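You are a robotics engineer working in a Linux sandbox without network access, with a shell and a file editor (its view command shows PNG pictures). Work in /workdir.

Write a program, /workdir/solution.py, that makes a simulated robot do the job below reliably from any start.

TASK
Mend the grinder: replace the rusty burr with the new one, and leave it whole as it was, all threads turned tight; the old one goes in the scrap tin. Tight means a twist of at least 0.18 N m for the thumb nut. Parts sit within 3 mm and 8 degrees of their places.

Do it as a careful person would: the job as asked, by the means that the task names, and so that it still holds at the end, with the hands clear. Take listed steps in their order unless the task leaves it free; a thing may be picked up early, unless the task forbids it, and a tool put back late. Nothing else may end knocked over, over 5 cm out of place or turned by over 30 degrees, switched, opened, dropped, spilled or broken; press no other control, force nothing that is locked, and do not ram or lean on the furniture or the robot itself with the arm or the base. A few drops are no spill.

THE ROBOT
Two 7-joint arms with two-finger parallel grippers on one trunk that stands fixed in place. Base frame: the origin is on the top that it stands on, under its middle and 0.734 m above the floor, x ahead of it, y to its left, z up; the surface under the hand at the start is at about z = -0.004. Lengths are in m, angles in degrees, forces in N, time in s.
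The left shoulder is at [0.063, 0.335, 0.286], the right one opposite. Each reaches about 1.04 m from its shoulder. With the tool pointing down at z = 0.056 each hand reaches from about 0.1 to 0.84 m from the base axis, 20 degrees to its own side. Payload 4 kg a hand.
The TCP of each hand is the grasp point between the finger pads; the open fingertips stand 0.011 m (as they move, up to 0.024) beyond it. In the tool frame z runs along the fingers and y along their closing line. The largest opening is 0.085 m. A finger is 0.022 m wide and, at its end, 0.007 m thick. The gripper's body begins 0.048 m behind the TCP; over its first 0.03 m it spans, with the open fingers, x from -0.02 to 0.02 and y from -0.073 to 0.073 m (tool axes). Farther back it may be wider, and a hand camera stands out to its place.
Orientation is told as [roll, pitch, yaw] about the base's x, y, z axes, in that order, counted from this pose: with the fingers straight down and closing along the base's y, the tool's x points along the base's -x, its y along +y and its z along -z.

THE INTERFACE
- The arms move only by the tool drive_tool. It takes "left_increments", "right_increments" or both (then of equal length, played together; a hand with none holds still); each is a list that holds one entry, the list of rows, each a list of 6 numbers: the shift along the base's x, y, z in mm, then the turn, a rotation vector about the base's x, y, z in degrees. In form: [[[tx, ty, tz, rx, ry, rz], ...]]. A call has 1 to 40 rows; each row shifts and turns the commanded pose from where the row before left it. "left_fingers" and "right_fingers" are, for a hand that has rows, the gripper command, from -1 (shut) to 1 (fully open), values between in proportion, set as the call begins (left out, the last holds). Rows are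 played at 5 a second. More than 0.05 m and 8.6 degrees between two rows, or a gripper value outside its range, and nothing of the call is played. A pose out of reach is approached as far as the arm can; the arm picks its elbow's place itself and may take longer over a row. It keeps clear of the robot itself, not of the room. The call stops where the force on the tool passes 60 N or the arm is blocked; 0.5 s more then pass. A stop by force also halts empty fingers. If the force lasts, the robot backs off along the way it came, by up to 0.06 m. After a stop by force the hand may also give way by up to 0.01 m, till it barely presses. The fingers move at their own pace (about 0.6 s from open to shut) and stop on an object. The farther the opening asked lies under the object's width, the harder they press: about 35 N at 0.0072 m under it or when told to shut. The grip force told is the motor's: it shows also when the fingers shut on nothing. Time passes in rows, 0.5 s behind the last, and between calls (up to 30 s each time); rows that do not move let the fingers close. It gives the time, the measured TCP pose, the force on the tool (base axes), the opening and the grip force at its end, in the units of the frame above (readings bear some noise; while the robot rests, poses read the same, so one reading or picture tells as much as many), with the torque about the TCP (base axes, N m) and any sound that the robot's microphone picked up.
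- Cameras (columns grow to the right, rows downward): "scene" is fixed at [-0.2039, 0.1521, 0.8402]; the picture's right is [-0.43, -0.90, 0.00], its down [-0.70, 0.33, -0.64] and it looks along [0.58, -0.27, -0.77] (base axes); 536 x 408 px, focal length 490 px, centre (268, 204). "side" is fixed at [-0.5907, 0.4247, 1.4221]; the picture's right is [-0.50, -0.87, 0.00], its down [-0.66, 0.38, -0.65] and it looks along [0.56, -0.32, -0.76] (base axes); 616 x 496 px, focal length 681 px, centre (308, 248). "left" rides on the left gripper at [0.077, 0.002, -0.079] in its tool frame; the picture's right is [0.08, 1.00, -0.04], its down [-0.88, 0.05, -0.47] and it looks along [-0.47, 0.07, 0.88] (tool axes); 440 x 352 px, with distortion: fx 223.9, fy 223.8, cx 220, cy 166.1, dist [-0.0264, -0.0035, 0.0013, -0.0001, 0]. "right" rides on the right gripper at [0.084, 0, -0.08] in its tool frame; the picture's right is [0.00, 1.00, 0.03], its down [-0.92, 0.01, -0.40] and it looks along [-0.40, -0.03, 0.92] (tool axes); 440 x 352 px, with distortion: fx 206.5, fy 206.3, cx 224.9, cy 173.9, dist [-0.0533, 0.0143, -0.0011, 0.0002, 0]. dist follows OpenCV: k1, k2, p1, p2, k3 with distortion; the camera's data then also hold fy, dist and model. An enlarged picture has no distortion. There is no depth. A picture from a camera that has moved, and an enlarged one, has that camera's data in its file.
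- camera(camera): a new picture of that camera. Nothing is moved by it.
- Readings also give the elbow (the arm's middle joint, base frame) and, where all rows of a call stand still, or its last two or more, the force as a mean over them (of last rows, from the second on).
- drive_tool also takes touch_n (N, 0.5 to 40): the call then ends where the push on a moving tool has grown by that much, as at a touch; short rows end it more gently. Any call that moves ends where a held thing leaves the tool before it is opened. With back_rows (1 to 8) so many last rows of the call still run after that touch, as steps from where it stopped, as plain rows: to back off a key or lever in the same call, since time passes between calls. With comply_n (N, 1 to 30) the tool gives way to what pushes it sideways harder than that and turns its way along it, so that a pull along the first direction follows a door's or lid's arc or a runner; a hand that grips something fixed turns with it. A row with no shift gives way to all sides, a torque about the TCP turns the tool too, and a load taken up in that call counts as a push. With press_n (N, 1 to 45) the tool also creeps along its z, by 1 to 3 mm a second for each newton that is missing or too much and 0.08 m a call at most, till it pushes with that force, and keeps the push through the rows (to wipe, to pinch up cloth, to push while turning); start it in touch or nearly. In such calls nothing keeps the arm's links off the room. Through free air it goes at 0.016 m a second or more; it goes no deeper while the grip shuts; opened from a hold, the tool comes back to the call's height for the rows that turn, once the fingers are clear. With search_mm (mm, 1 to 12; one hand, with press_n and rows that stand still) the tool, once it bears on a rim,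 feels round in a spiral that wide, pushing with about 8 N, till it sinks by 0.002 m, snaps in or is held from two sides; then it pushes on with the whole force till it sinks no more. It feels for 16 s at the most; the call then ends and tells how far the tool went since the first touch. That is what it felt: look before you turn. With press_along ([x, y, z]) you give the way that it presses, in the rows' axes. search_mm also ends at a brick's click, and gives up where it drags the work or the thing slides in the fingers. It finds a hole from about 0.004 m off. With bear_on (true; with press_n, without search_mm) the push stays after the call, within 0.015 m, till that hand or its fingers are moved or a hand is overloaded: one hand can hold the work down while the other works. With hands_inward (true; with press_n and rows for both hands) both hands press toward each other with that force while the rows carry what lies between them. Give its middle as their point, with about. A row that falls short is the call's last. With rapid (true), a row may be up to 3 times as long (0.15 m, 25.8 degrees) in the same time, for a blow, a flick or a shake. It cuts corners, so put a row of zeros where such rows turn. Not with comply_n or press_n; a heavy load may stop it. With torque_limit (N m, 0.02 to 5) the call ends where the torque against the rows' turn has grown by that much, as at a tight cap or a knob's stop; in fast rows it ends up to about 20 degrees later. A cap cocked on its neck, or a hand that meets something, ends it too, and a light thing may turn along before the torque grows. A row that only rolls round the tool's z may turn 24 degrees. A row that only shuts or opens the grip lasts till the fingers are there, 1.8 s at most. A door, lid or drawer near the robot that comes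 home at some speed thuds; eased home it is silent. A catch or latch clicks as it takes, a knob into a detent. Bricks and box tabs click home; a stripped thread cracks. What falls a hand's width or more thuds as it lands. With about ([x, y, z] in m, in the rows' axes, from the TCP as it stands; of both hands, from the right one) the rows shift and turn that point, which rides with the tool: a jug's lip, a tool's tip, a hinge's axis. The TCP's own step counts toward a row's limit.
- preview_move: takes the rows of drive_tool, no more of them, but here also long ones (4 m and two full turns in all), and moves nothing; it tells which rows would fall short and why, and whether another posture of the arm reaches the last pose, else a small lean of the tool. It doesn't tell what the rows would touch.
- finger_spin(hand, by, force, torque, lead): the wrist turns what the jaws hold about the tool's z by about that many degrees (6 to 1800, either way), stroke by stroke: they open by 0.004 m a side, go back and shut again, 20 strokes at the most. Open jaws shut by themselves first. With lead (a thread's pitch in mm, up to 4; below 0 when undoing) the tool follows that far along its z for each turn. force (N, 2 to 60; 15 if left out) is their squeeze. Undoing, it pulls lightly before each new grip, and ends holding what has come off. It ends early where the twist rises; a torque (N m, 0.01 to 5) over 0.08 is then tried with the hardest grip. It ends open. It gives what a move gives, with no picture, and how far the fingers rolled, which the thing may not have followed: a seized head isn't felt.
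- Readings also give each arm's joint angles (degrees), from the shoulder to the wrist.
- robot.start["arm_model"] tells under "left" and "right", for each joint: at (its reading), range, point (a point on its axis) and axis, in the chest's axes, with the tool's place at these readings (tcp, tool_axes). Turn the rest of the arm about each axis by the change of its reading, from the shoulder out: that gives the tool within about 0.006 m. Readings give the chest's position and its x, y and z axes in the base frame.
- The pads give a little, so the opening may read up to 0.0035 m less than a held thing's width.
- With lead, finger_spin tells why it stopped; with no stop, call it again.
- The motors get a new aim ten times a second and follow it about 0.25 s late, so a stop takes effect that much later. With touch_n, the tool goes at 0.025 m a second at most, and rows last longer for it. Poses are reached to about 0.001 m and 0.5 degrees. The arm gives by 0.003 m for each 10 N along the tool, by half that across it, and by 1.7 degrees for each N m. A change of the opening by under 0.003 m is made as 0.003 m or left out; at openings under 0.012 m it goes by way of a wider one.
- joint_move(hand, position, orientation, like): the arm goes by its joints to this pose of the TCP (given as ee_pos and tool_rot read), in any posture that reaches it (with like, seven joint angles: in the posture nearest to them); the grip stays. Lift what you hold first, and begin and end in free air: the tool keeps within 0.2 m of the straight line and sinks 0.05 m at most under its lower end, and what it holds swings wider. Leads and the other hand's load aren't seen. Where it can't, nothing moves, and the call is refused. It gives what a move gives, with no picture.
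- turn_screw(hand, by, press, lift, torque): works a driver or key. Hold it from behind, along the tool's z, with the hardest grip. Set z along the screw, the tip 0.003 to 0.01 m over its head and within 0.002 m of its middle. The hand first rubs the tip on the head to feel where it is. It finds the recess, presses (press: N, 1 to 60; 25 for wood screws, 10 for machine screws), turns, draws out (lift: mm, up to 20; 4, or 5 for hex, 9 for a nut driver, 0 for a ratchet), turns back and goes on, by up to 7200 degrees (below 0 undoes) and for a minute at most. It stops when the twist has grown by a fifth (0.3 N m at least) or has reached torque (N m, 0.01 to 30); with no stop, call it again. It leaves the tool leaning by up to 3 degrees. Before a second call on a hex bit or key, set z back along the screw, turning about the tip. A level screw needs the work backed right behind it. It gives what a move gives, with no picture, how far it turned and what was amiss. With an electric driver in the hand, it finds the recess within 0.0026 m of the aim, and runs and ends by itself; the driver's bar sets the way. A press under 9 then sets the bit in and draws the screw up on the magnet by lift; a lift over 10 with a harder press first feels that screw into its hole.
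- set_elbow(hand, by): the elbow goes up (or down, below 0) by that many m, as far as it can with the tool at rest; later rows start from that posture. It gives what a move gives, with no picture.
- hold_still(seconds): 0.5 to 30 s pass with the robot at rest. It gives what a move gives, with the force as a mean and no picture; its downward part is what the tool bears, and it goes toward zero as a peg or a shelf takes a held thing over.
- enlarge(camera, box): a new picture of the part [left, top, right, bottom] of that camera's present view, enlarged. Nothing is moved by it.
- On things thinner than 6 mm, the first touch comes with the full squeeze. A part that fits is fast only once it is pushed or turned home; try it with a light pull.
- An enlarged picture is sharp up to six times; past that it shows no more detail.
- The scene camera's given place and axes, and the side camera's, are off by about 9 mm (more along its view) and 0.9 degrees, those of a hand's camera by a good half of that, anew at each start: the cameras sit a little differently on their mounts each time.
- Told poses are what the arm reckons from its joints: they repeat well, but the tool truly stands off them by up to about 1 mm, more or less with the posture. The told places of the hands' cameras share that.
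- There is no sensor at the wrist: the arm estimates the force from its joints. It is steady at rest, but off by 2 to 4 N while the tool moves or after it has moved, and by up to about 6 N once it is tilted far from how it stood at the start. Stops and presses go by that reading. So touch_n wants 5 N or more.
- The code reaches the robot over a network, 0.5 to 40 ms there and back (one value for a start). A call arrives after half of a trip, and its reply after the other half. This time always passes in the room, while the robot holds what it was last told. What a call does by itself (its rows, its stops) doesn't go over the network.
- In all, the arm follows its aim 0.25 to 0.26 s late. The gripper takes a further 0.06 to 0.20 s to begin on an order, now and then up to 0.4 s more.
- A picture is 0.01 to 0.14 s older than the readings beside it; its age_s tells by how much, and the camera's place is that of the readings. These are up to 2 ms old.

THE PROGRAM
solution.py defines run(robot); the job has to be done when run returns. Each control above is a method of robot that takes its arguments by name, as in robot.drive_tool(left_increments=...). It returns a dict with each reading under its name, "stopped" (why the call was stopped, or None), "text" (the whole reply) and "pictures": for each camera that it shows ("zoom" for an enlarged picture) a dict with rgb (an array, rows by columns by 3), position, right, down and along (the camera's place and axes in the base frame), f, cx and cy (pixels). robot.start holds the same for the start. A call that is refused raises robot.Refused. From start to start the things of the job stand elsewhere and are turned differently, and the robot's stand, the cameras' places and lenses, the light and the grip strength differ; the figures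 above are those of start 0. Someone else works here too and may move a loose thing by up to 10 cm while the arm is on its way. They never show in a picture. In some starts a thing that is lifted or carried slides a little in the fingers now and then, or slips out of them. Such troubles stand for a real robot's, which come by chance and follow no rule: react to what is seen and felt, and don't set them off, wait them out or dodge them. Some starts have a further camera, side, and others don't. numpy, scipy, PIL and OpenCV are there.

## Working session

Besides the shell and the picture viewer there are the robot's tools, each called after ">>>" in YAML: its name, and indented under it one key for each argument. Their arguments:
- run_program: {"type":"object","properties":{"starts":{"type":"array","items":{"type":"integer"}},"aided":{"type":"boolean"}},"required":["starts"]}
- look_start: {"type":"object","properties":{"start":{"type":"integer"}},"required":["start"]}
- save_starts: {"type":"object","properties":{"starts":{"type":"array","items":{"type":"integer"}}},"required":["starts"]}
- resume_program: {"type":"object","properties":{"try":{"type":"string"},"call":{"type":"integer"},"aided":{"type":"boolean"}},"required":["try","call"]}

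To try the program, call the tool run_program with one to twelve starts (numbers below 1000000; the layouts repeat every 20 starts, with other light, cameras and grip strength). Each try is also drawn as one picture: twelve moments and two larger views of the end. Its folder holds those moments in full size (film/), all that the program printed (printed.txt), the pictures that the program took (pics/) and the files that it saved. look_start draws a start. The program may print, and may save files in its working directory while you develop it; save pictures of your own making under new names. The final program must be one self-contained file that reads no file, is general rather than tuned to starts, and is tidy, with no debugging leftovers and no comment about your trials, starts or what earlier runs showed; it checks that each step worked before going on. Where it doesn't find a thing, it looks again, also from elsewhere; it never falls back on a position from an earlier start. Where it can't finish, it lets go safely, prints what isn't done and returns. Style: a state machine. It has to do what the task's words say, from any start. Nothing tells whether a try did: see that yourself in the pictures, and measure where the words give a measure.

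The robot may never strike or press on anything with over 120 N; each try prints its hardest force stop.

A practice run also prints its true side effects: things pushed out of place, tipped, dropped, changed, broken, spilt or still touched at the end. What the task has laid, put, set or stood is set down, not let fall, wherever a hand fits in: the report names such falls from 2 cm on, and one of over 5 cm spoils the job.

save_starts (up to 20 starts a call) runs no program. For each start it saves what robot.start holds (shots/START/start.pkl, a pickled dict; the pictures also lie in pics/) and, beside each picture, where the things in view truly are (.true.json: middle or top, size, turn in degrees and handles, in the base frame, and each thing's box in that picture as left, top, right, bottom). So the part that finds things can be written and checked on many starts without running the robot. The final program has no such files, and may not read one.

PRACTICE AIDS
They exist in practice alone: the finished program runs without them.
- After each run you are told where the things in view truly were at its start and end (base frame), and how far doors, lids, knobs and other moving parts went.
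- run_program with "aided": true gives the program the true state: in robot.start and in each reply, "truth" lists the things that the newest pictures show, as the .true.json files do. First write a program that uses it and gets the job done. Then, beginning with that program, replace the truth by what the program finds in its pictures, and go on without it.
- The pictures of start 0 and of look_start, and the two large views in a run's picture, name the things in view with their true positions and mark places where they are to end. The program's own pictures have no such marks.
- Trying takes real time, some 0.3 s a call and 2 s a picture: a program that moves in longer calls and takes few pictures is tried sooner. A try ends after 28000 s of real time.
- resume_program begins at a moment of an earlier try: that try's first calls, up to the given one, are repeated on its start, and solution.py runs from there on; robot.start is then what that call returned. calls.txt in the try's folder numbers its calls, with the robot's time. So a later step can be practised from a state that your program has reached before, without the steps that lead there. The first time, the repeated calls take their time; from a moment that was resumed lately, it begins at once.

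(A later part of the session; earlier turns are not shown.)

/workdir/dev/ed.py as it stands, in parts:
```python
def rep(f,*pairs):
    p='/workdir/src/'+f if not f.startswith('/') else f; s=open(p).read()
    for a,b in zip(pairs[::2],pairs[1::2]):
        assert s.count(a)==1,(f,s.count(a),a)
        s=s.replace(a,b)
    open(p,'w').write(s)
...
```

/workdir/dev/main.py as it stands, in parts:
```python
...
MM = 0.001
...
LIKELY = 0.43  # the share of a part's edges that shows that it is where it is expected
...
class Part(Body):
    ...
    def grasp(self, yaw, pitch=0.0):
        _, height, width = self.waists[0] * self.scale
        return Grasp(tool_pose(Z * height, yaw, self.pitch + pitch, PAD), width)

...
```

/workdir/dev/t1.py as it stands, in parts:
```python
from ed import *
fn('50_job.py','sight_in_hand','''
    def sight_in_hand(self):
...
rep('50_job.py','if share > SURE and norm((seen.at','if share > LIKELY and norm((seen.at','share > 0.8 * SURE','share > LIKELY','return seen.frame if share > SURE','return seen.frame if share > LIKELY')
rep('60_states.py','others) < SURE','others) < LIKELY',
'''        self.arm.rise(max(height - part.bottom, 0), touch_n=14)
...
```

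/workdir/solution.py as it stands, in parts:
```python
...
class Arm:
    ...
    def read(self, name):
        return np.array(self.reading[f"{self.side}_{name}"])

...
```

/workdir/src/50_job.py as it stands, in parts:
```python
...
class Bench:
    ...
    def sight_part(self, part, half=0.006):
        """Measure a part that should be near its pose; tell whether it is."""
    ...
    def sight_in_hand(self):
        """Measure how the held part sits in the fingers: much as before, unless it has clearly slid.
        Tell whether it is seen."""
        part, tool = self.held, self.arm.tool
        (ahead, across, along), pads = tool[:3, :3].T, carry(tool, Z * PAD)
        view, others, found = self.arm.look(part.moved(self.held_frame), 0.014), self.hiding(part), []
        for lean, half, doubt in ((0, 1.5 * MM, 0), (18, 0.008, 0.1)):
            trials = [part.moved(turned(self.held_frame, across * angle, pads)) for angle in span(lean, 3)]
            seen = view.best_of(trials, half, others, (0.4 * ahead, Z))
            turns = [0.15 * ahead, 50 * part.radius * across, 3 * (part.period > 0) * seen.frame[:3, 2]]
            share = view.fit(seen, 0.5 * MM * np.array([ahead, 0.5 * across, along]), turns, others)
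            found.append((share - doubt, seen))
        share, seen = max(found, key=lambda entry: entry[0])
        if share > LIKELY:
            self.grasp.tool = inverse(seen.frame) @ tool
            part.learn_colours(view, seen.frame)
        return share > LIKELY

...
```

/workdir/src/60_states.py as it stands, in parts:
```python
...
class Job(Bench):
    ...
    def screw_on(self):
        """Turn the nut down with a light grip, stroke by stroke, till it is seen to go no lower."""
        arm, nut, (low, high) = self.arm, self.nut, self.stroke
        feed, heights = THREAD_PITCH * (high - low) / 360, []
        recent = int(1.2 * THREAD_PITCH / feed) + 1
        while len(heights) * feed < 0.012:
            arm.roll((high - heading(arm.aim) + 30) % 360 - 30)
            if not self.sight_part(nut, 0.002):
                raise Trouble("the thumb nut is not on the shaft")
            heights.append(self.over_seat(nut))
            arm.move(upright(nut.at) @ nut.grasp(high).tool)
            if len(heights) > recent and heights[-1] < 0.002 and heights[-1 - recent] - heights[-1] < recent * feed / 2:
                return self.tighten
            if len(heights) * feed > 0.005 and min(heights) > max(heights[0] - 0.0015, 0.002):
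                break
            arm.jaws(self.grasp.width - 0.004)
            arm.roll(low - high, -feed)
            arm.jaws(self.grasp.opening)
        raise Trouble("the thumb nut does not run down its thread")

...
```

```bash
cd /workdir && cat src/40_parts.py
```

```text
# ---------------------------------------------------------------- parts

SHAFT_TOP = 0.1883  # heights on the grinder count from the table, at scale 1
THREAD_PITCH = 1.0 * MM
FALLEN = 12  # the tilt from which on a part does not count as standing


class Grasp:
    """A way to hold a part: the tool's pose in the part's frame, the width between the pads,
    and the part's pose when it is set down on the origin.  In a rough one it may turn as the fingers shut."""

    def __init__(self, tool, width, rest=pose(), rough=False):
        self.tool, self.width, self.opening, self.rest, self.rough = tool, width, width + 0.015, rest, rough
        self.retreat = pose(-Z * 0.055 * (width > 0.04))  # the hopper's cone overhangs fingers that hold its foot


class Part(Body):
    """A part of the grinder.  Its frame lies on its axis, at its foot.

    seat is the height of its foot on the grinder.  waists are the round places (x, z, width) where
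    it can be gripped.  Standing, it is gripped by the first, with the tool at that pitch and at one
    of its yaws.  It can rest at those tilts.  A lie is a turn about its x and then one about y: lies
    are those on a bare table, leans those against something.  It looks the same again after a turn
    by period (0: after any turn).  place is "grinder", "table", "case", "tin", "hand" or "lost".
    """

    yaws = range(0, 360, 15)
    leans = [(tilt, 0) for tilt in range(25, 350, 20)]

    def __init__(self, name, shape, seat, waists, tilts, pitch=0.0, period=0.0):
        super().__init__(shape, pose())
        self.name, self.seat, self.waists = name, seat * MM, np.array(waists) * MM
        self.pitch, self.period, self.tilts, self.lies = pitch, period, tilts, [(tilt, 0) for tilt in tilts]
        self.place, self.seat_yaw, self.palettes = "grinder", 0.0, []
        self.stray = 0.3  # when it is lost, it is looked for up to this far from where it was
        self.doubtful = False  # once it has given trouble, it may lie otherwise than it seems to

    @property
    def fallen(self):
        return tilt_of(self.frame) > FALLEN

    def settle(self, frame):
        """Take over a measured pose.  Of the yaws that look alike, a standing part keeps the nearest."""
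        if tilt_of(frame) <= FALLEN:
            change = wrap(yaw_of(frame) - yaw_of(self.frame), self.period) if self.period else 0
            frame = upright(frame[:3, 3], yaw_of(self.frame) + change)
        self.frame = frame

    def learn_colours(self, view, frame):
        inside = cv2.erode(view.covered([self.moved(frame)]), np.ones((5, 5))) > 0
        self.palettes.append(palette(view.colours[inside & view.free_of([])]))

    def grasp(self, yaw, pitch=0.0):
        _, height, width = self.waists[0] * self.scale
        return Grasp(tool_pose(Z * height, yaw, self.pitch + pitch, PAD), width)

    def lying(self, at, lie):
        """Copies of the part that rest on a point in that lie, turned every way."""
        rest = self.resting(turn(Y, lie[1]) @ turn(X, lie[0]))
        yaws = np.arange(0, 360 if lie[0] % 180 else max(self.period, 1), 7.5 if self.period else 12)
        return [self.moved(upright(at, yaw) @ rest) for yaw in yaws]

    def turn_overs(self, floor):
        """Grasps of the fallen part, each with its worth: the nearer to upright it sets the part down,
        the deeper the part lies between the pads and the less the tool leans, the more."""
        axis, corners = self.frame[:3, 2], self.corners()
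        yaws = bearing(axis) + np.arange(0, 360, 45 if tilt_of(self.frame) > 180 - FALLEN else 180)
        tilts = sorted({*span(24, 12), *self.tilts, *np.negative(self.tilts)}, key=abs)
        pitches = np.arange(-35, 64, 7)
        for x, z, width in self.waists * self.scale:
            across = np.outer([-1, 1], width / 2 + np.array([0.002, 0.008, 0.014])).ravel()
            pads = grid(span(0.012, 0.012), across, [0.023, 0.016, 0.008, 0, -0.02])
            balls = hand_balls(width) + [0, 0, 0, 0.005]
            balls = np.vstack([balls[balls[:, 2] < -0.02], grid([-0.011, 0.011], [0], [0.024], [MM])])
            for yaw, pitch, out, aside in grid(yaws, pitches, (0, 0.0025, 0.005), span(0.007, 0.0035)):
                tool = tool_pose(carry(self.frame, [x, 0, z]), yaw, pitch, PAD + out) @ pose(X * aside)
                centres, way_in = carry(tool, balls[:, :3]), carry(tool, pads)[:, None] + np.linspace(0, Z * 0.05, 26)
                if (centres[:, 2] - balls[:, 3]).min() < floor or self.holds(way_in).any():
                    continue
                lean = bearing([axis[2], axis @ turn(Z, yaw)[:, 0]])
                for tilt in tilts:
                    put = pitch + wrap(tilt - lean)
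                    axes = turn(tool[:3, 1], put - pitch)
                    clear = (centres @ axes[2] - balls[:, 3]).min() > (corners @ axes[2]).min()
                    if clear and pitches[0] <= put <= pitches[-1]:
                        gain = 1 - abs(tilt) / 200 if abs(tilt) < abs(lean) - 2 * FALLEN or tilt == 0 else 0.2
                        strain = (out + abs(aside) / 3) / 0.025 + ((pitch - 12) ** 2 + (put - 12) ** 2) / 140 ** 2
                        rest = self.resting(axes @ self.frame[:3, :3])
                        yield gain * (1 - strain), Grasp(inverse(self.frame) @ tool, width, rest)
                        break

    def pinches(self, floor):
        """Rough grasps from all sides, each with its worth, which serve to move the part as it lies."""
        cells = self.middle + grid(*[span(self.radius, 0.002)] * 3)
        cells, axis, rest = cells[self.holds(cells)], self.frame[:3, 2], self.resting(self.frame[:3, :3])
        for at in (self.middle, *carry(self.frame, [(x, 0, z) for x, z, _ in self.waists * self.scale])):
            for yaw, pitch, aside in grid(range(0, 360, 15), (0, -25, 25, 50), span(0.009, 0.009)):
                tool = tool_pose(np.r_[at[:2], max(at[2], floor + 0.014)], bearing(axis) + yaw, pitch, PAD)
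                tool = shifted(tool, aside * np.cross(Z, tool[:3, 1]))
                x, y, z = carry(inverse(tool), cells[:, None] - np.linspace(0, Z * 0.05, 6)).T
                between = y[(abs(x) < 0.013) & (z < 0.027)]
                if np.any((abs(x[0]) < 0.01) & (z[0] < 0.021)) and np.ptp(between) < 0.068:
                    skew = abs(wrap(yaw, 90)) * (norm(axis[:2]) if self.period < 360 else 1)
                    worth = 1 - skew / 90 - abs(pitch) / 250 - abs(aside) / 0.06
                    tool = inverse(self.frame) @ tool @ pose(Y * (between.min() + between.max()) / 2)
                    yield worth, Grasp(tool, 0.002 * round(np.ptp(between) / 0.002), rest, rough=True)


class Crank(Part):
    yaws = 0, 180, -10, 10, 170, 190
    leans = [(180, 0), *itertools.product((0, 82, -82, 180), (-22, -11, 11, 22))]

    def __init__(self):
        super().__init__("crank", CRANK, 165, [(0, 10.5, 20), (80, 19.5, 21.5)], (0, 74, -74, 90, -90), period=360)
        self.lies.append((180, -13))

    def turn_overs(self, floor):
        """Upside down, it is taken by the hub and rolled far enough to sink on its side.  Right side
        up, it only has to be levelled."""
        tilt, yaw = tilt_of(self.frame), yaw_of(self.frame)
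        if 30 < tilt < 145:
            yield from super().turn_overs(floor)
            return
        _, height, width = self.waists[0] * self.scale
        for way, roll in grid((0, 180), (-50, 50)):
            tool = tool_pose(carry(self.frame, Z * (height if tilt < 90 else 0.002)), yaw + way, 0, PAD)
            rolled = shifted(self.resting(turn(tool[:3, 0], roll) @ self.frame[:3, :3]), Z * 0.005)
            yield 1.0, Grasp(inverse(self.frame) @ tool, width, pose() if tilt < 90 else rolled)


def grinder_parts():
    burr = dict(shape=BURR, seat=85, waists=[(0, 35.5, 17.2), (0, 31, 17.2), (0, 4, 34.6)], tilts=(0, 107, 180))
    return (Part("thumb nut", NUT, 176.5, [(0, 11.3, 24.6), (0, 13, 24.6), (0, 6, 24.6)], (0, 47, 90, 180)),
            Crank(),
            Part("hopper", HOPPER, 85, [(0, 68, 19.2), (0, 10, 49.6)], (0, 72, 145, 180), period=120),
            Part("rusty burr", pitch=30, **burr), Part("new burr", pitch=30, **burr))
```

```bash
cd /workdir/dev && python inhand.py 28 | cut -c1-150 | head -120; cat build.py; cat ed.py
```

```text
brass hopper 264 share1 pct [51.9 79.  87.  89.  92. ] gain pct [ 0.   0.   1.  31.5] ERR1 z [-1.1  0.1  1. ] ERR2 z [-1.1  0.1  0.9]
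    028_55 619 set_d 0.43>0.77 [-0.9  0.6 -0.9] [ 0.7  0.5 -0.5] tilt 9>5 true 6
    040_2041 463 set_d 0.53>0.88 [-0.1 -0.5  0.4] [-0.4 -0.   0.4] tilt 4>8 true 7
    040_2041 864 set_d 0.50>0.91 [0.9 2.2 1.2] [-0.4  0.5  0.7] tilt 12>16 true 16
    044_2083 1091 set_d 0.62>0.92 [-0.3 -0.1 -0.1] [-0.1 -0.6 -0.2] tilt 3>6 true 5
    044_2096 1068 set_d 0.29>0.56 [-5.3  2.8  5.1] [-0.5  0.8  0.8] tilt 25>14 true 17
burr 238 share1 pct [52.4 64.  73.  77.  82.3] gain pct [ 0.   2.   4.1 11. ] ERR1 z [-2.2  0.3  2.1] ERR2 z [-8.5 -0.1  2.3]
    028_60 295 set_d 0.67>0.76 [  71.2 -321.2  -34.8] [  71.6 -321.2  -37.8] tilt 1>2 true 0
    034_116 472 lift 0.56>0.74 [1.2 0.6 3.2] [-1.6 -0.1 -1.7] tilt 10>6 true 8
    037_2006 231 lift 0.71>0.82 [-1.2 -2.4  0.1] [-1.6 -2.4  2.4] tilt 1>0 true 0
    037_2017 212 lift 0.62>0.73 [-0.9  1.  -0.2] [ -0.1   1.4 -10.9] tilt 1>5 true 0
    037_2017 219 set_d 0.63>0.68 [ 1.7  0.5 -9.8] [ 0.4  0.6 -2.8] tilt 0>3 true 5
    038_2024 251 set_d 0.43>0.73 [-1.   2.9  2.8] [-0.5  0.7 -0. ] tilt 22>19 true 20
grinder crank 211 share1 pct [57.3 64.  76.  84.  94. ] gain pct [ 0.   7.  13.5 20. ] ERR1 z [-1.4  0.5  2.2] ERR2 z [-3.2  0.   1.7]
    028_58 226 lift 0.64>0.76 [ 0.3 -0.4  1. ] [-0.2 -1.5 -0.6] tilt 2>2 true 4
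    028_60 164 set_d 0.51>0.79 [-135.2  174.5 -112. ] [-135.7  174.1 -119. ] tilt 3>8 true 4
    028_61 403 mount 0.48>0.65 [ 1.5 -0.3  1.8] [ 1.5 -2.1 -0.6] tilt 2>3 true 4
    034_1003 160 lift 0.64>0.80 [ 1.2 -0.9  1.5] [ 1.1  2.6 -2.5] tilt 2>3 true 4
    034_110 142 lift 0.67>0.87 [-0.2 -0.1  0.9] [-1.4  0.5 -0.6] tilt 3>3 true 4
    034_115 156 lift 0.68>0.85 [-0.6  0.4  1.9] [-0.6 -2.  -1.5] tilt 1>2 true 3
    034_118 240 lift 0.61>0.70 [0.7 1.2 1.9] [-0.3  0.1 -0.3] tilt 2>3 true 4
    037_116 144 lift 0.57>0.77 [-0.6  1.4  2.8] [-1.2 -0.1  0.6] tilt 3>3 true 4
    037_2013 139 lift 0.61>0.77 [0.  0.  1.2] [ 0.3 -2.7 -2.2] tilt 2>2 true 4
    037_2014 135 lift 0.84>0.93 [-0.9  0.3  2.4] [-0.7  0.1  1.4] tilt 2>3 true 4
    038_2003 245 lift 0.68>0.83 [ 0.2 -1.3  1. ] [ 0.2  0.8 -0.1] tilt 3>3 true 4
    044_2083 222 lift 0.72>0.84 [0.8 0.3 1. ] [ 0.7  1.8 -0.9] tilt 2>3 true 3
    044_2086 269 lift 0.73>0.85 [-0.6  0.5  2.1] [-0.1  1.3  0.3] tilt 2>3 true 4
    044_2086 691 mount 0.62>0.80 [-0.8  0.4  2.6] [ 0.4  2.6 -1. ] tilt 3>4 true 5
    044_2089 149 set_d 0.61>0.82 [1.2 1.6 2.7] [ 4.1  3.5 -2.1] tilt 2>4 true 5
    044_2091 130 lift 0.70>0.85 [-0.1  0.1  2.2] [ 0.1 -1.  -1.5] tilt 2>6 true 4
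    044_2097 156 set_d 0.77>0.76 [0.4 0.3 4.7] [ 0.7  0.6 -3.4] tilt 5>15 true 9
thumb nut 242 share1 pct [60.4 67.1 74.  78.  83. ] gain pct [ 0.   5.   8.9 15.2] ERR1 z [-1.2  0.1  1.3] ERR2 z [-4.3 -0.3  2.2]
    028_54 378 lift 0.93>0.93 [-0.   2.1 -2.4] [ 0.   2.3 -2.7] tilt 0>0 true 180
    028_54 383 mount 0.94>0.95 [-1.3 -0.9 -2.6] [-1.4 -1.3 -3.1] tilt 0>0 true 179
    028_62 122 lift 0.73>0.85 [-0.5 -0.1 -0.5] [-0.8  0.3 -1. ] tilt 0>6 true 0
    028_62 124 set_d 0.83>0.84 [-0.7 -0.1 -0.5] [-0.7 -0.2 -0.6] tilt 0>0 true 6
    037_2003 148 set_d 0.78>0.88 [ 0.7  0.4 -0.6] [ 1.8  0.9 -2.3] tilt 0>6 true 0
    037_2006 134 lift 0.73>0.84 [ 0.1  0.4 -0.8] [ 0.9 -0.4  0.3] tilt 1>0 true 1
    037_2019 125 set_d 0.81>0.95 [ 0.2 -0.9  0.7] [-0.7 -1.4 -1. ] tilt 0>6 true 0
    038_2029 251 set_d 0.60>0.85 [-0.7 -1.5  3.1] [-0.9 -1.1  1.3] tilt 25>27 true 24
    040_2040 163 set_d 0.82>0.92 [ 0.  -0.2  1.3] [-0.3 -0.1 -0.7] tilt 24>24 true 156
    040_2040 527 set_d 0.68>0.77 [0.2 0.5 1.4] [ 0.1  0.2 -2.2] tilt 24>30 true 26
    040_2052 123 lift 0.66>0.76 [ 1.1 -0.5 -0.4] [ 2.9 -0.2 -4. ] tilt 1>6 true 0
    041_2060 134 lift 0.71>0.80 [ 0.1 -0.1  0.5] [-0.8  0.7 -1.9] tilt 0>6 true 0
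    041_2073 126 set_d 0.73>0.83 [ 0.  -1.  -0.1] [-0.4 -0.7  0.6] tilt 0>3 true 0
    043_2061 156 set_d 0.56>0.73 [0.5 0.3 0.6] [0.6 0.5 0.5] tilt 0>3 true 1
    043_2077 159 set_d 0.63>0.79 [ 0.3 -0.8  0.5] [-1.3  0.3 -0.9] tilt 1>6 true 1
    044_2086 714 mount 0.67>0.79 [-0.  -1.  -1.5] [-1.5 -1.8 -4.2] tilt 0>3 true 1
import glob,sys
src='\n\n'.join(open(f).read() for f in sorted(glob.glob('/workdir/src/*.py')))
open('/workdir/dev/main.py','w').write(src)
if len(sys.argv)>1:
    extra='' if sys.argv[1]=='final' else '\n\n'+open('/workdir/dev/'+sys.argv[1]).read()
    open('/workdir/solution.py','w').write(src+extra)
def rep(f,*pairs):
    p='/workdir/src/'+f if not f.startswith('/') else f; s=open(p).read()
    for a,b in zip(pairs[::2],pairs[1::2]):
        assert s.count(a)==1,(f,s.count(a),a)
        s=s.replace(a,b)
    open(p,'w').write(s)
def fn(f,name,new):
    import re
    p='/workdir/src/'+f; s=open(p).read()
    m=re.search(r'^( *)def '+name+r'\(.*?\n(?=\n+(?:\1(?:def |@|# |class )|\S)|\Z)',s,re.S|re.M); assert m,name
    s=s[:m.start()]+new.lstrip('\n')+s[m.end():] if new.strip() else s[:m.start()]+s[m.end():].lstrip('\n')
    open(p,'w').write(s)
```

```bash
cd /workdir/dev && grep -n "^LIKELY\|^DISTINCT\|^SURE" ../src/*.py; python - <<'E'
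from ed import rep
rep('50_job.py',
"for lean, half, doubt in ((0, 1.5 * MM, 0), (18, 0.008, 0.1)):","for lean, half, trust in ((0, 1.5 * MM, 1), (18, 0.008, 0.76)):",
"""            found.append((share - doubt, seen))
        share, seen = max(found, key=lambda entry: entry[0])
        if share > LIKELY:
            self.grasp.tool""","""            found.append((trust * share, seen))
        share, seen = max(found, key=lambda entry: entry[0])
        if share > LIKELY:
            self.grasp.tool""")
rep('60_states.py',
"""            if not self.sight_part(nut, 0.002):
                raise""","""            if not self.sight_part(nut, 0.002):
                nut.place = "lost"
                raise""")
E
grep -n "trust" ../src/*.py
```

```text
../src/20_vision.py:3:LIKELY = 0.43  # the share of a part's edges that shows that it is where it is expected
../src/20_vision.py:4:DISTINCT = 0.15  # the least contrast in colour that a part has with what is round it
../src/20_vision.py:5:SURE = 0.9  # the sum of the two that shows a part anywhere
../src/50_job.py:458:        for lean, half, trust in ((0, 1.5 * MM, 1), (18, 0.008, 0.76)):
../src/50_job.py:463:            found.append((trust * share, seen))
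```

```bash
cd /workdir && sed -i 's/(18, 0.008, 0.76))/(18, 0.008, 0.78))/' src/50_job.py && echo none > dev/mode.txt && python dev/build.py final && awk 'length>120' solution.py | wc -l && python - <<'E'
import ast,re,collections
s=open('solution.py').read(); t=ast.parse(s)
names=[n.name for n in ast.walk(t) if isinstance(n,(ast.FunctionDef,ast.ClassDef))]+[x.id for n in t.body if isinstance(n,ast.Assign) for x in ast.walk(n.targets[0]) if isinstance(x,ast.Name)]
print([n for n in names if len(re.findall(r'\b'+n+r'\b',s))<2])
print(re.findall(r'open\(|truth|pickle|hook',s))
E
python -c "import solution" && cp solution.py solution_045.py && rm -rf src_v7 && cp -r src src_v7; du -sh runs; df -h . | tail -1
```

```text
0
['__str__']
[]
16G	runs
/dev/vda        252G   17G   65G  21% /
```

>>> run_program:
  starts: [1022,1023,1024,1025,1026,1027,1028,1029,1030,1031,1032,1033]

```text
start 1022: the program ran to its end; ended at 712 s after 391 calls; force stops 0; side effects: none; picture: runs/045_start1022/film.png
truly, at the start (base frame, m): grinder base middle [0.469, 0.017, 0.089], turned 111.0 degrees; burr middle [0.431, -0.191, 0.011], turned 81.0 degrees; brass hopper middle [0.469, 0.017, 0.12], turned 111.0 degrees; grinder crank middle [0.454, 0.056, 0.176], turned 111.0 degrees; thumb nut middle [0.469, 0.017, 0.185], turned -153.0 degrees; rusty burr middle [0.469, 0.017, 0.099], turned 111.0 degrees; scrap top [0.407, 0.19, -0.004], turned 79.0 degrees; scrap tin middle [0.407, 0.19, 0.005], turned 79.0 degrees; grinder leaflet middle [0.207, -0.016, 0.124], turned 100.0 degrees
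truly, at the end (base frame, m): grinder base middle [0.469, 0.017, 0.089], turned 111.0 degrees; burr middle [0.469, 0.017, 0.099], turned -38.0 degrees; brass hopper middle [0.469, 0.016, 0.12], turned 112.0 degrees; grinder crank middle [0.455, 0.056, 0.178], turned 109.0 degrees; thumb nut middle [0.469, 0.017, 0.183], turned -113.0 degrees; rusty burr middle [0.406, 0.19, 0.016], turned 112.0 degrees; scrap top [0.407, 0.19, -0.004], turned 79.0 degrees
The thumb nut took a twist of 0.35 N m.
The grinder is mended.

start 1023: the program ran to its end; ended at 721 s after 406 calls; force stops 0; side effects: none; picture: runs/045_start1023/film.png
truly, at the start (base frame, m): grinder base middle [0.603, 0.042, 0.087], turned 94.0 degrees; burr middle [0.478, -0.188, 0.011], turned 86.0 degrees; brass hopper middle [0.603, 0.042, 0.118], turned 94.0 degrees; grinder crank middle [0.601, 0.083, 0.172], turned 93.0 degrees; thumb nut middle [0.603, 0.042, 0.18], turned 107.0 degrees; rusty burr middle [0.603, 0.042, 0.097], turned 94.0 degrees; scrap top [0.429, 0.214, -0.004], turned 86.0 degrees; grinder leaflet middle [0.204, 0.016, 0.124], turned 89.0 degrees
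truly, at the end (base frame, m): grinder base middle [0.603, 0.042, 0.087], turned 94.0 degrees; burr middle [0.603, 0.042, 0.097], turned 115.0 degrees; brass hopper middle [0.603, 0.042, 0.118], turned 94.0 degrees; grinder crank middle [0.601, 0.083, 0.174], turned 92.0 degrees; thumb nut middle [0.603, 0.042, 0.179], turned -2.0 degrees; rusty burr middle [0.428, 0.214, 0.015], turned -129.0 degrees; scrap top [0.429, 0.214, -0.004], turned 86.0 degrees
The thumb nut took a twist of 0.31 N m.
The grinder is mended.

start 1024: the program ran to its end; ended at 649 s after 361 calls; force stops 0; side effects: none; picture: runs/045_start1024/film.png
truly, at the start (base frame, m): grinder base middle [0.44, -0.045, 0.081], turned 62.0 degrees; burr middle [0.438, -0.226, 0.009], turned 78.0 degrees; brass hopper middle [0.44, -0.045, 0.111], turned 62.0 degrees; grinder crank middle [0.458, -0.01, 0.165], turned 62.0 degrees; thumb nut middle [0.44, -0.045, 0.17], turned 62.0 degrees; rusty burr middle [0.44, -0.045, 0.091], turned 62.0 degrees; scrap top [0.482, 0.235, -0.006], turned 92.0 degrees; grinder leaflet middle [0.188, 0.024, 0.123], turned 79.0 degrees; scrap tin middle [0.482, 0.235, 0.003], turned 92.0 degrees
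truly, at the end (base frame, m): grinder base middle [0.44, -0.045, 0.081], turned 62.0 degrees; burr middle [0.44, -0.045, 0.091], turned 78.0 degrees; brass hopper middle [0.44, -0.045, 0.111], turned 61.0 degrees; grinder crank middle [0.459, -0.011, 0.164], turned 60.0 degrees; thumb nut middle [0.44, -0.045, 0.17], turned -131.0 degrees; rusty burr middle [0.482, 0.236, 0.013], turned -43.0 degrees; scrap top [0.482, 0.235, -0.006], turned 92.0 degrees
The thumb nut took a twist of 0.27 N m.
The grinder is mended.

start 1025: the program ran to its end; ended at 803 s after 527 calls; force stops 0; side effects: none; picture: runs/045_start1025/film.png
truly, at the start (base frame, m): grinder base middle [0.055, 0.193, 0.088], turned -77.0 degrees; burr middle [0.163, 0.274, 0.013], turned -90.0 degrees; brass hopper middle [0.055, 0.193, 0.118], turned -77.0 degrees; grinder crank middle [0.064, 0.154, 0.173], turned -77.0 degrees; thumb nut middle [0.055, 0.193, 0.179], turned -77.0 degrees; rusty burr middle [0.055, 0.193, 0.097], turned -77.0 degrees; scrap top [0.147, -0.106, -0.002], turned -108.0 degrees; grinder leaflet middle [0.458, 0.008, 0.126], turned -87.0 degrees; scrap tin middle [0.147, -0.106, 0.008], turned -108.0 degrees
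truly, at the end (base frame, m): grinder base middle [0.055, 0.193, 0.088], turned -77.0 degrees; burr middle [0.055, 0.193, 0.097], turned -45.0 degrees; brass hopper middle [0.056, 0.193, 0.118], turned -77.0 degrees; grinder crank middle [0.064, 0.154, 0.173], turned -78.0 degrees; thumb nut middle [0.055, 0.193, 0.179], turned -95.0 degrees; rusty burr middle [0.148, -0.106, 0.017], turned -47.0 degrees; scrap top [0.147, -0.106, -0.002], turned -108.0 degrees
The thumb nut took a twist of 0.32 N m.
The grinder is mended.

start 1026: the program ran to its end; ended at 825 s after 443 calls; force stops 0; side effects: none; picture: runs/045_start1026/film.png
truly, at the start (base frame, m): grinder base middle [0.211, -0.025, 0.087], turned 63.0 degrees; burr middle [0.114, -0.172, 0.013], turned 104.0 degrees; brass hopper middle [0.211, -0.025, 0.118], turned 63.0 degrees; grinder crank middle [0.23, 0.011, 0.173], turned 63.0 degrees; thumb nut middle [0.211, -0.025, 0.178], turned 63.0 degrees; rusty burr middle [0.211, -0.025, 0.097], turned 63.0 degrees; scrap top [0.022, 0.195, -0.002], turned 63.0 degrees
truly, at the end (base frame, m): grinder base middle [0.212, -0.026, 0.087], turned 63.0 degrees; burr middle [0.211, -0.025, 0.097], turned 103.0 degrees; brass hopper middle [0.212, -0.026, 0.118], turned 63.0 degrees; grinder crank middle [0.231, 0.01, 0.173], turned 61.0 degrees; thumb nut middle [0.212, -0.026, 0.178], turned -113.0 degrees; rusty burr middle [0.023, 0.195, 0.017], turned 64.0 degrees; scrap top [0.022, 0.195, -0.002], turned 63.0 degrees
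The thumb nut took a twist of 0.26 N m.
The grinder is mended.

start 1027: the program ran to its end; ended at 685 s after 375 calls; force stops 0; side effects: none; picture: runs/045_start1027/film.png
truly, at the start (base frame, m): grinder base middle [0.488, 0.008, 0.088], turned 118.0 degrees; burr middle [0.482, -0.125, 0.011], turned 87.0 degrees; brass hopper middle [0.488, 0.008, 0.119], turned 118.0 degrees; grinder crank middle [0.468, 0.045, 0.176], turned 118.0 degrees; thumb nut middle [0.488, 0.008, 0.182], turned 118.0 degrees; rusty burr middle [0.488, 0.008, 0.098], turned 118.0 degrees; scrap top [0.38, 0.268, -0.005], turned 89.0 degrees; grinder leaflet middle [0.196, -0.003, 0.124], turned 100.0 degrees; scrap tin middle [0.38, 0.268, 0.004], turned 89.0 degrees
truly, at the end (base frame, m): grinder base middle [0.484, 0.01, 0.088], turned 115.0 degrees; burr middle [0.484, 0.01, 0.098], turned -53.0 degrees; brass hopper middle [0.484, 0.01, 0.119], turned 114.0 degrees; grinder crank middle [0.468, 0.048, 0.176], turned 113.0 degrees; thumb nut middle [0.484, 0.01, 0.182], turned 131.0 degrees; rusty burr middle [0.38, 0.268, 0.015], turned 148.0 degrees; scrap top [0.38, 0.268, -0.005], turned 89.0 degrees
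The thumb nut took a twist of 0.28 N m.
The grinder is mended.

start 1028: the program ran to its end; ended at 652 s after 356 calls; force stops 0; side effects: none; picture: runs/045_start1028/film.png
truly, at the start (base frame, m): grinder base middle [0.35, -0.223, 0.089], turned 31.0 degrees; burr middle [0.262, -0.068, 0.015], turned 5.0 degrees; brass hopper middle [0.35, -0.223, 0.119], turned 31.0 degrees; grinder crank middle [0.385, -0.202, 0.171], turned 31.0 degrees; thumb nut middle [0.35, -0.223, 0.179], turned 92.0 degrees; rusty burr middle [0.35, -0.223, 0.098], turned 31.0 degrees; scrap top [0.73, -0.093, 0.001], turned 19.0 degrees; grinder leaflet middle [0.415, 0.194, 0.129], turned 15.0 degrees
truly, at the end (base frame, m): grinder base middle [0.35, -0.222, 0.089], turned 31.0 degrees; burr middle [0.35, -0.222, 0.098], turned -131.0 degrees; brass hopper middle [0.35, -0.223, 0.119], turned 31.0 degrees; grinder crank middle [0.384, -0.203, 0.173], turned 29.0 degrees; thumb nut middle [0.35, -0.222, 0.178], turned -148.0 degrees; rusty burr middle [0.73, -0.093, 0.019], turned 76.0 degrees; scrap top [0.73, -0.093, 0.001], turned 19.0 degrees
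The thumb nut took a twist of 0.31 N m.
The grinder is mended.

start 1029: the program ran to its end; ended at 695 s after 397 calls; force stops 0; side effects: none; picture: runs/045_start1029/film.png
truly, at the start (base frame, m): grinder base middle [0.483, 0.172, 0.092], turned 158.0 degrees; burr middle [0.669, 0.047, 0.014], turned 136.0 degrees; brass hopper middle [0.483, 0.172, 0.124], turned 158.0 degrees; grinder crank middle [0.444, 0.188, 0.179], turned 158.0 degrees; thumb nut middle [0.483, 0.172, 0.188], turned 5.0 degrees; rusty burr middle [0.483, 0.172, 0.102], turned 158.0 degrees; scrap top [0.216, 0.088, -0.001], turned -175.0 degrees; grinder leaflet middle [0.421, -0.209, 0.127], turned 167.0 degrees
truly, at the end (base frame, m): grinder base middle [0.481, 0.172, 0.092], turned 156.0 degrees; burr middle [0.481, 0.172, 0.102], turned 150.0 degrees; brass hopper middle [0.481, 0.172, 0.124], turned 158.0 degrees; grinder crank middle [0.443, 0.19, 0.181], turned 155.0 degrees; thumb nut middle [0.481, 0.172, 0.187], turned -158.0 degrees; rusty burr middle [0.216, 0.089, 0.019], turned -147.0 degrees; scrap top [0.216, 0.088, -0.001], turned -175.0 degrees
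Setback: stopped in row 6 (left hand): the force on the tool changed by as much as was asked; the commanded pose now lies on the row's line, as far along as the tool got
The thumb nut took a twist of 0.30 N m.
The grinder is mended.

start 1030: the program ran to its end; ended at 684 s after 370 calls; force stops 0; side effects: none; picture: runs/045_start1030/film.png
truly, at the start (base frame, m): grinder base middle [0.489, 0.054, 0.085], turned 153.0 degrees; burr middle [0.724, 0.053, 0.012], turned -157.0 degrees; brass hopper middle [0.489, 0.054, 0.115], turned 153.0 degrees; grinder crank middle [0.453, 0.073, 0.168], turned 153.0 degrees; thumb nut middle [0.489, 0.054, 0.176], turned -23.0 degrees; rusty burr middle [0.489, 0.054, 0.095], turned 153.0 degrees; scrap top [0.315, 0.108, -0.003], turned -177.0 degrees; grinder leaflet middle [0.587, -0.21, 0.126], turned 159.0 degrees; scrap tin middle [0.315, 0.108, 0.005], turned -177.0 degrees
truly, at the end (base frame, m): grinder base middle [0.489, 0.054, 0.085], turned 152.0 degrees; burr middle [0.489, 0.055, 0.095], turned 113.0 degrees; brass hopper middle [0.489, 0.054, 0.115], turned 153.0 degrees; grinder crank middle [0.454, 0.074, 0.17], turned 150.0 degrees; thumb nut middle [0.489, 0.054, 0.175], turned 166.0 degrees; rusty burr middle [0.315, 0.107, 0.016], turned -88.0 degrees; scrap top [0.315, 0.108, -0.003], turned -177.0 degrees
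The thumb nut took a twist of 0.31 N m.
The grinder is mended.

start 1031: the program ran to its end; ended at 810 s after 471 calls; force stops 0; side effects: none; picture: runs/045_start1031/film.png
truly, at the start (base frame, m): grinder base middle [0.235, -0.039, 0.094], turned -75.0 degrees; burr middle [0.179, 0.259, 0.017], turned -89.0 degrees; brass hopper middle [0.235, -0.039, 0.126], turned -75.0 degrees; grinder crank middle [0.246, -0.08, 0.18], turned -75.0 degrees; thumb nut middle [0.235, -0.039, 0.19], turned -87.0 degrees; rusty burr middle [0.235, -0.039, 0.104], turned -75.0 degrees; scrap top [0.165, -0.207, 0.001], turned -97.0 degrees; grinder leaflet middle [0.485, -0.001, 0.13], turned -109.0 degrees; scrap tin middle [0.165, -0.207, 0.01], turned -97.0 degrees
truly, at the end (base frame, m): grinder base middle [0.235, -0.039, 0.094], turned -75.0 degrees; burr middle [0.235, -0.039, 0.104], turned -59.0 degrees; brass hopper middle [0.235, -0.039, 0.126], turned -76.0 degrees; grinder crank middle [0.244, -0.08, 0.182], turned -77.0 degrees; thumb nut middle [0.235, -0.039, 0.188], turned 48.0 degrees; rusty burr middle [0.166, -0.208, 0.021], turned -120.0 degrees; scrap top [0.165, -0.207, 0.001], turned -96.0 degrees
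The thumb nut took a twist of 0.32 N m.
The grinder is mended.

start 1032: the program ran to its end; ended at 636 s after 363 calls; force stops 0; side effects: none; picture: runs/045_start1032/film.png
truly, at the start (base frame, m): grinder base middle [0.188, -0.133, 0.093], turned -104.0 degrees; burr middle [0.193, 0.151, 0.018], turned -75.0 degrees; brass hopper middle [0.188, -0.133, 0.123], turned -104.0 degrees; grinder crank middle [0.178, -0.173, 0.177], turned -104.0 degrees; thumb nut middle [0.188, -0.133, 0.185], turned 68.0 degrees; rusty burr middle [0.188, -0.133, 0.102], turned -104.0 degrees; scrap top [0.226, -0.319, 0.002], turned -86.0 degrees; grinder leaflet middle [0.489, -0.087, 0.131], turned -76.0 degrees
truly, at the end (base frame, m): grinder base middle [0.188, -0.132, 0.093], turned -104.0 degrees; burr middle [0.188, -0.132, 0.102], turned -45.0 degrees; brass hopper middle [0.188, -0.133, 0.123], turned -105.0 degrees; grinder crank middle [0.177, -0.171, 0.179], turned -106.0 degrees; thumb nut middle [0.188, -0.132, 0.184], turned -16.0 degrees; rusty burr middle [0.227, -0.32, 0.022], turned -134.0 degrees; scrap top [0.226, -0.319, 0.002], turned -86.0 degrees
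The thumb nut took a twist of 0.46 N m.
The grinder is mended.

start 1033: the program ran to its end; ended at 793 s after 462 calls; force stops 0; side effects: none; picture: runs/045_start1033/film.png
truly, at the start (base frame, m): grinder base middle [0.263, 0.1, 0.091], turned -81.0 degrees; burr middle [0.187, 0.254, 0.016], turned -102.0 degrees; brass hopper middle [0.263, 0.1, 0.122], turned -81.0 degrees; grinder crank middle [0.27, 0.06, 0.177], turned -81.0 degrees; thumb nut middle [0.263, 0.1, 0.183], turned 84.0 degrees; rusty burr middle [0.263, 0.1, 0.101], turned -81.0 degrees; scrap top [0.213, -0.169, 0.001], turned -80.0 degrees; grinder leaflet middle [0.519, 0.039, 0.129], turned -93.0 degrees; scrap tin middle [0.213, -0.169, 0.009], turned -80.0 degrees
truly, at the end (base frame, m): grinder base middle [0.263, 0.1, 0.091], turned -81.0 degrees; burr middle [0.262, 0.1, 0.101], turned 125.0 degrees; brass hopper middle [0.263, 0.1, 0.122], turned -83.0 degrees; grinder crank middle [0.268, 0.06, 0.177], turned -83.0 degrees; thumb nut middle [0.263, 0.1, 0.183], turned -171.0 degrees; rusty burr middle [0.211, -0.171, 0.02], turned -118.0 degrees; scrap top [0.213, -0.169, 0.001], turned -80.0 degrees
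The thumb nut took a twist of 0.29 N m.
The grinder is mended.
```

```bash
cd /workdir/runs && ls 045_start1029 045_start1029/film | head -40; cat 045_start1029/printed.txt; grep -n "stopped\|changed by" 045_start1029/calls.txt | cut -c1-200 | head -20; head -5 045_start1029/calls.txt | cut -c1-250
```

```text
045_start1029:
calls.txt
film
film.png
pics
printed.txt
solution.py

045_start1029/film:
00_0s.png
01_33s.png
02_63s.png
03_97s.png
04_125s.png
05_165s.png
06_218s.png
07_275s.png
08_342s.png
09_433s.png
10_568s.png
11_695s.png
Setback: stopped in row 6 (left hand): the force on the tool changed by as much as was asked; the commanded pose now lies on the row's line, as far along as the tool got
The thumb nut took a twist of 0.30 N m.
The grinder is mended.
1 1.2 s drive_tool
2 3.1 s drive_tool
3 10.8 s joint_move
4 11.6 s drive_tool
5 12.8 s drive_tool
```

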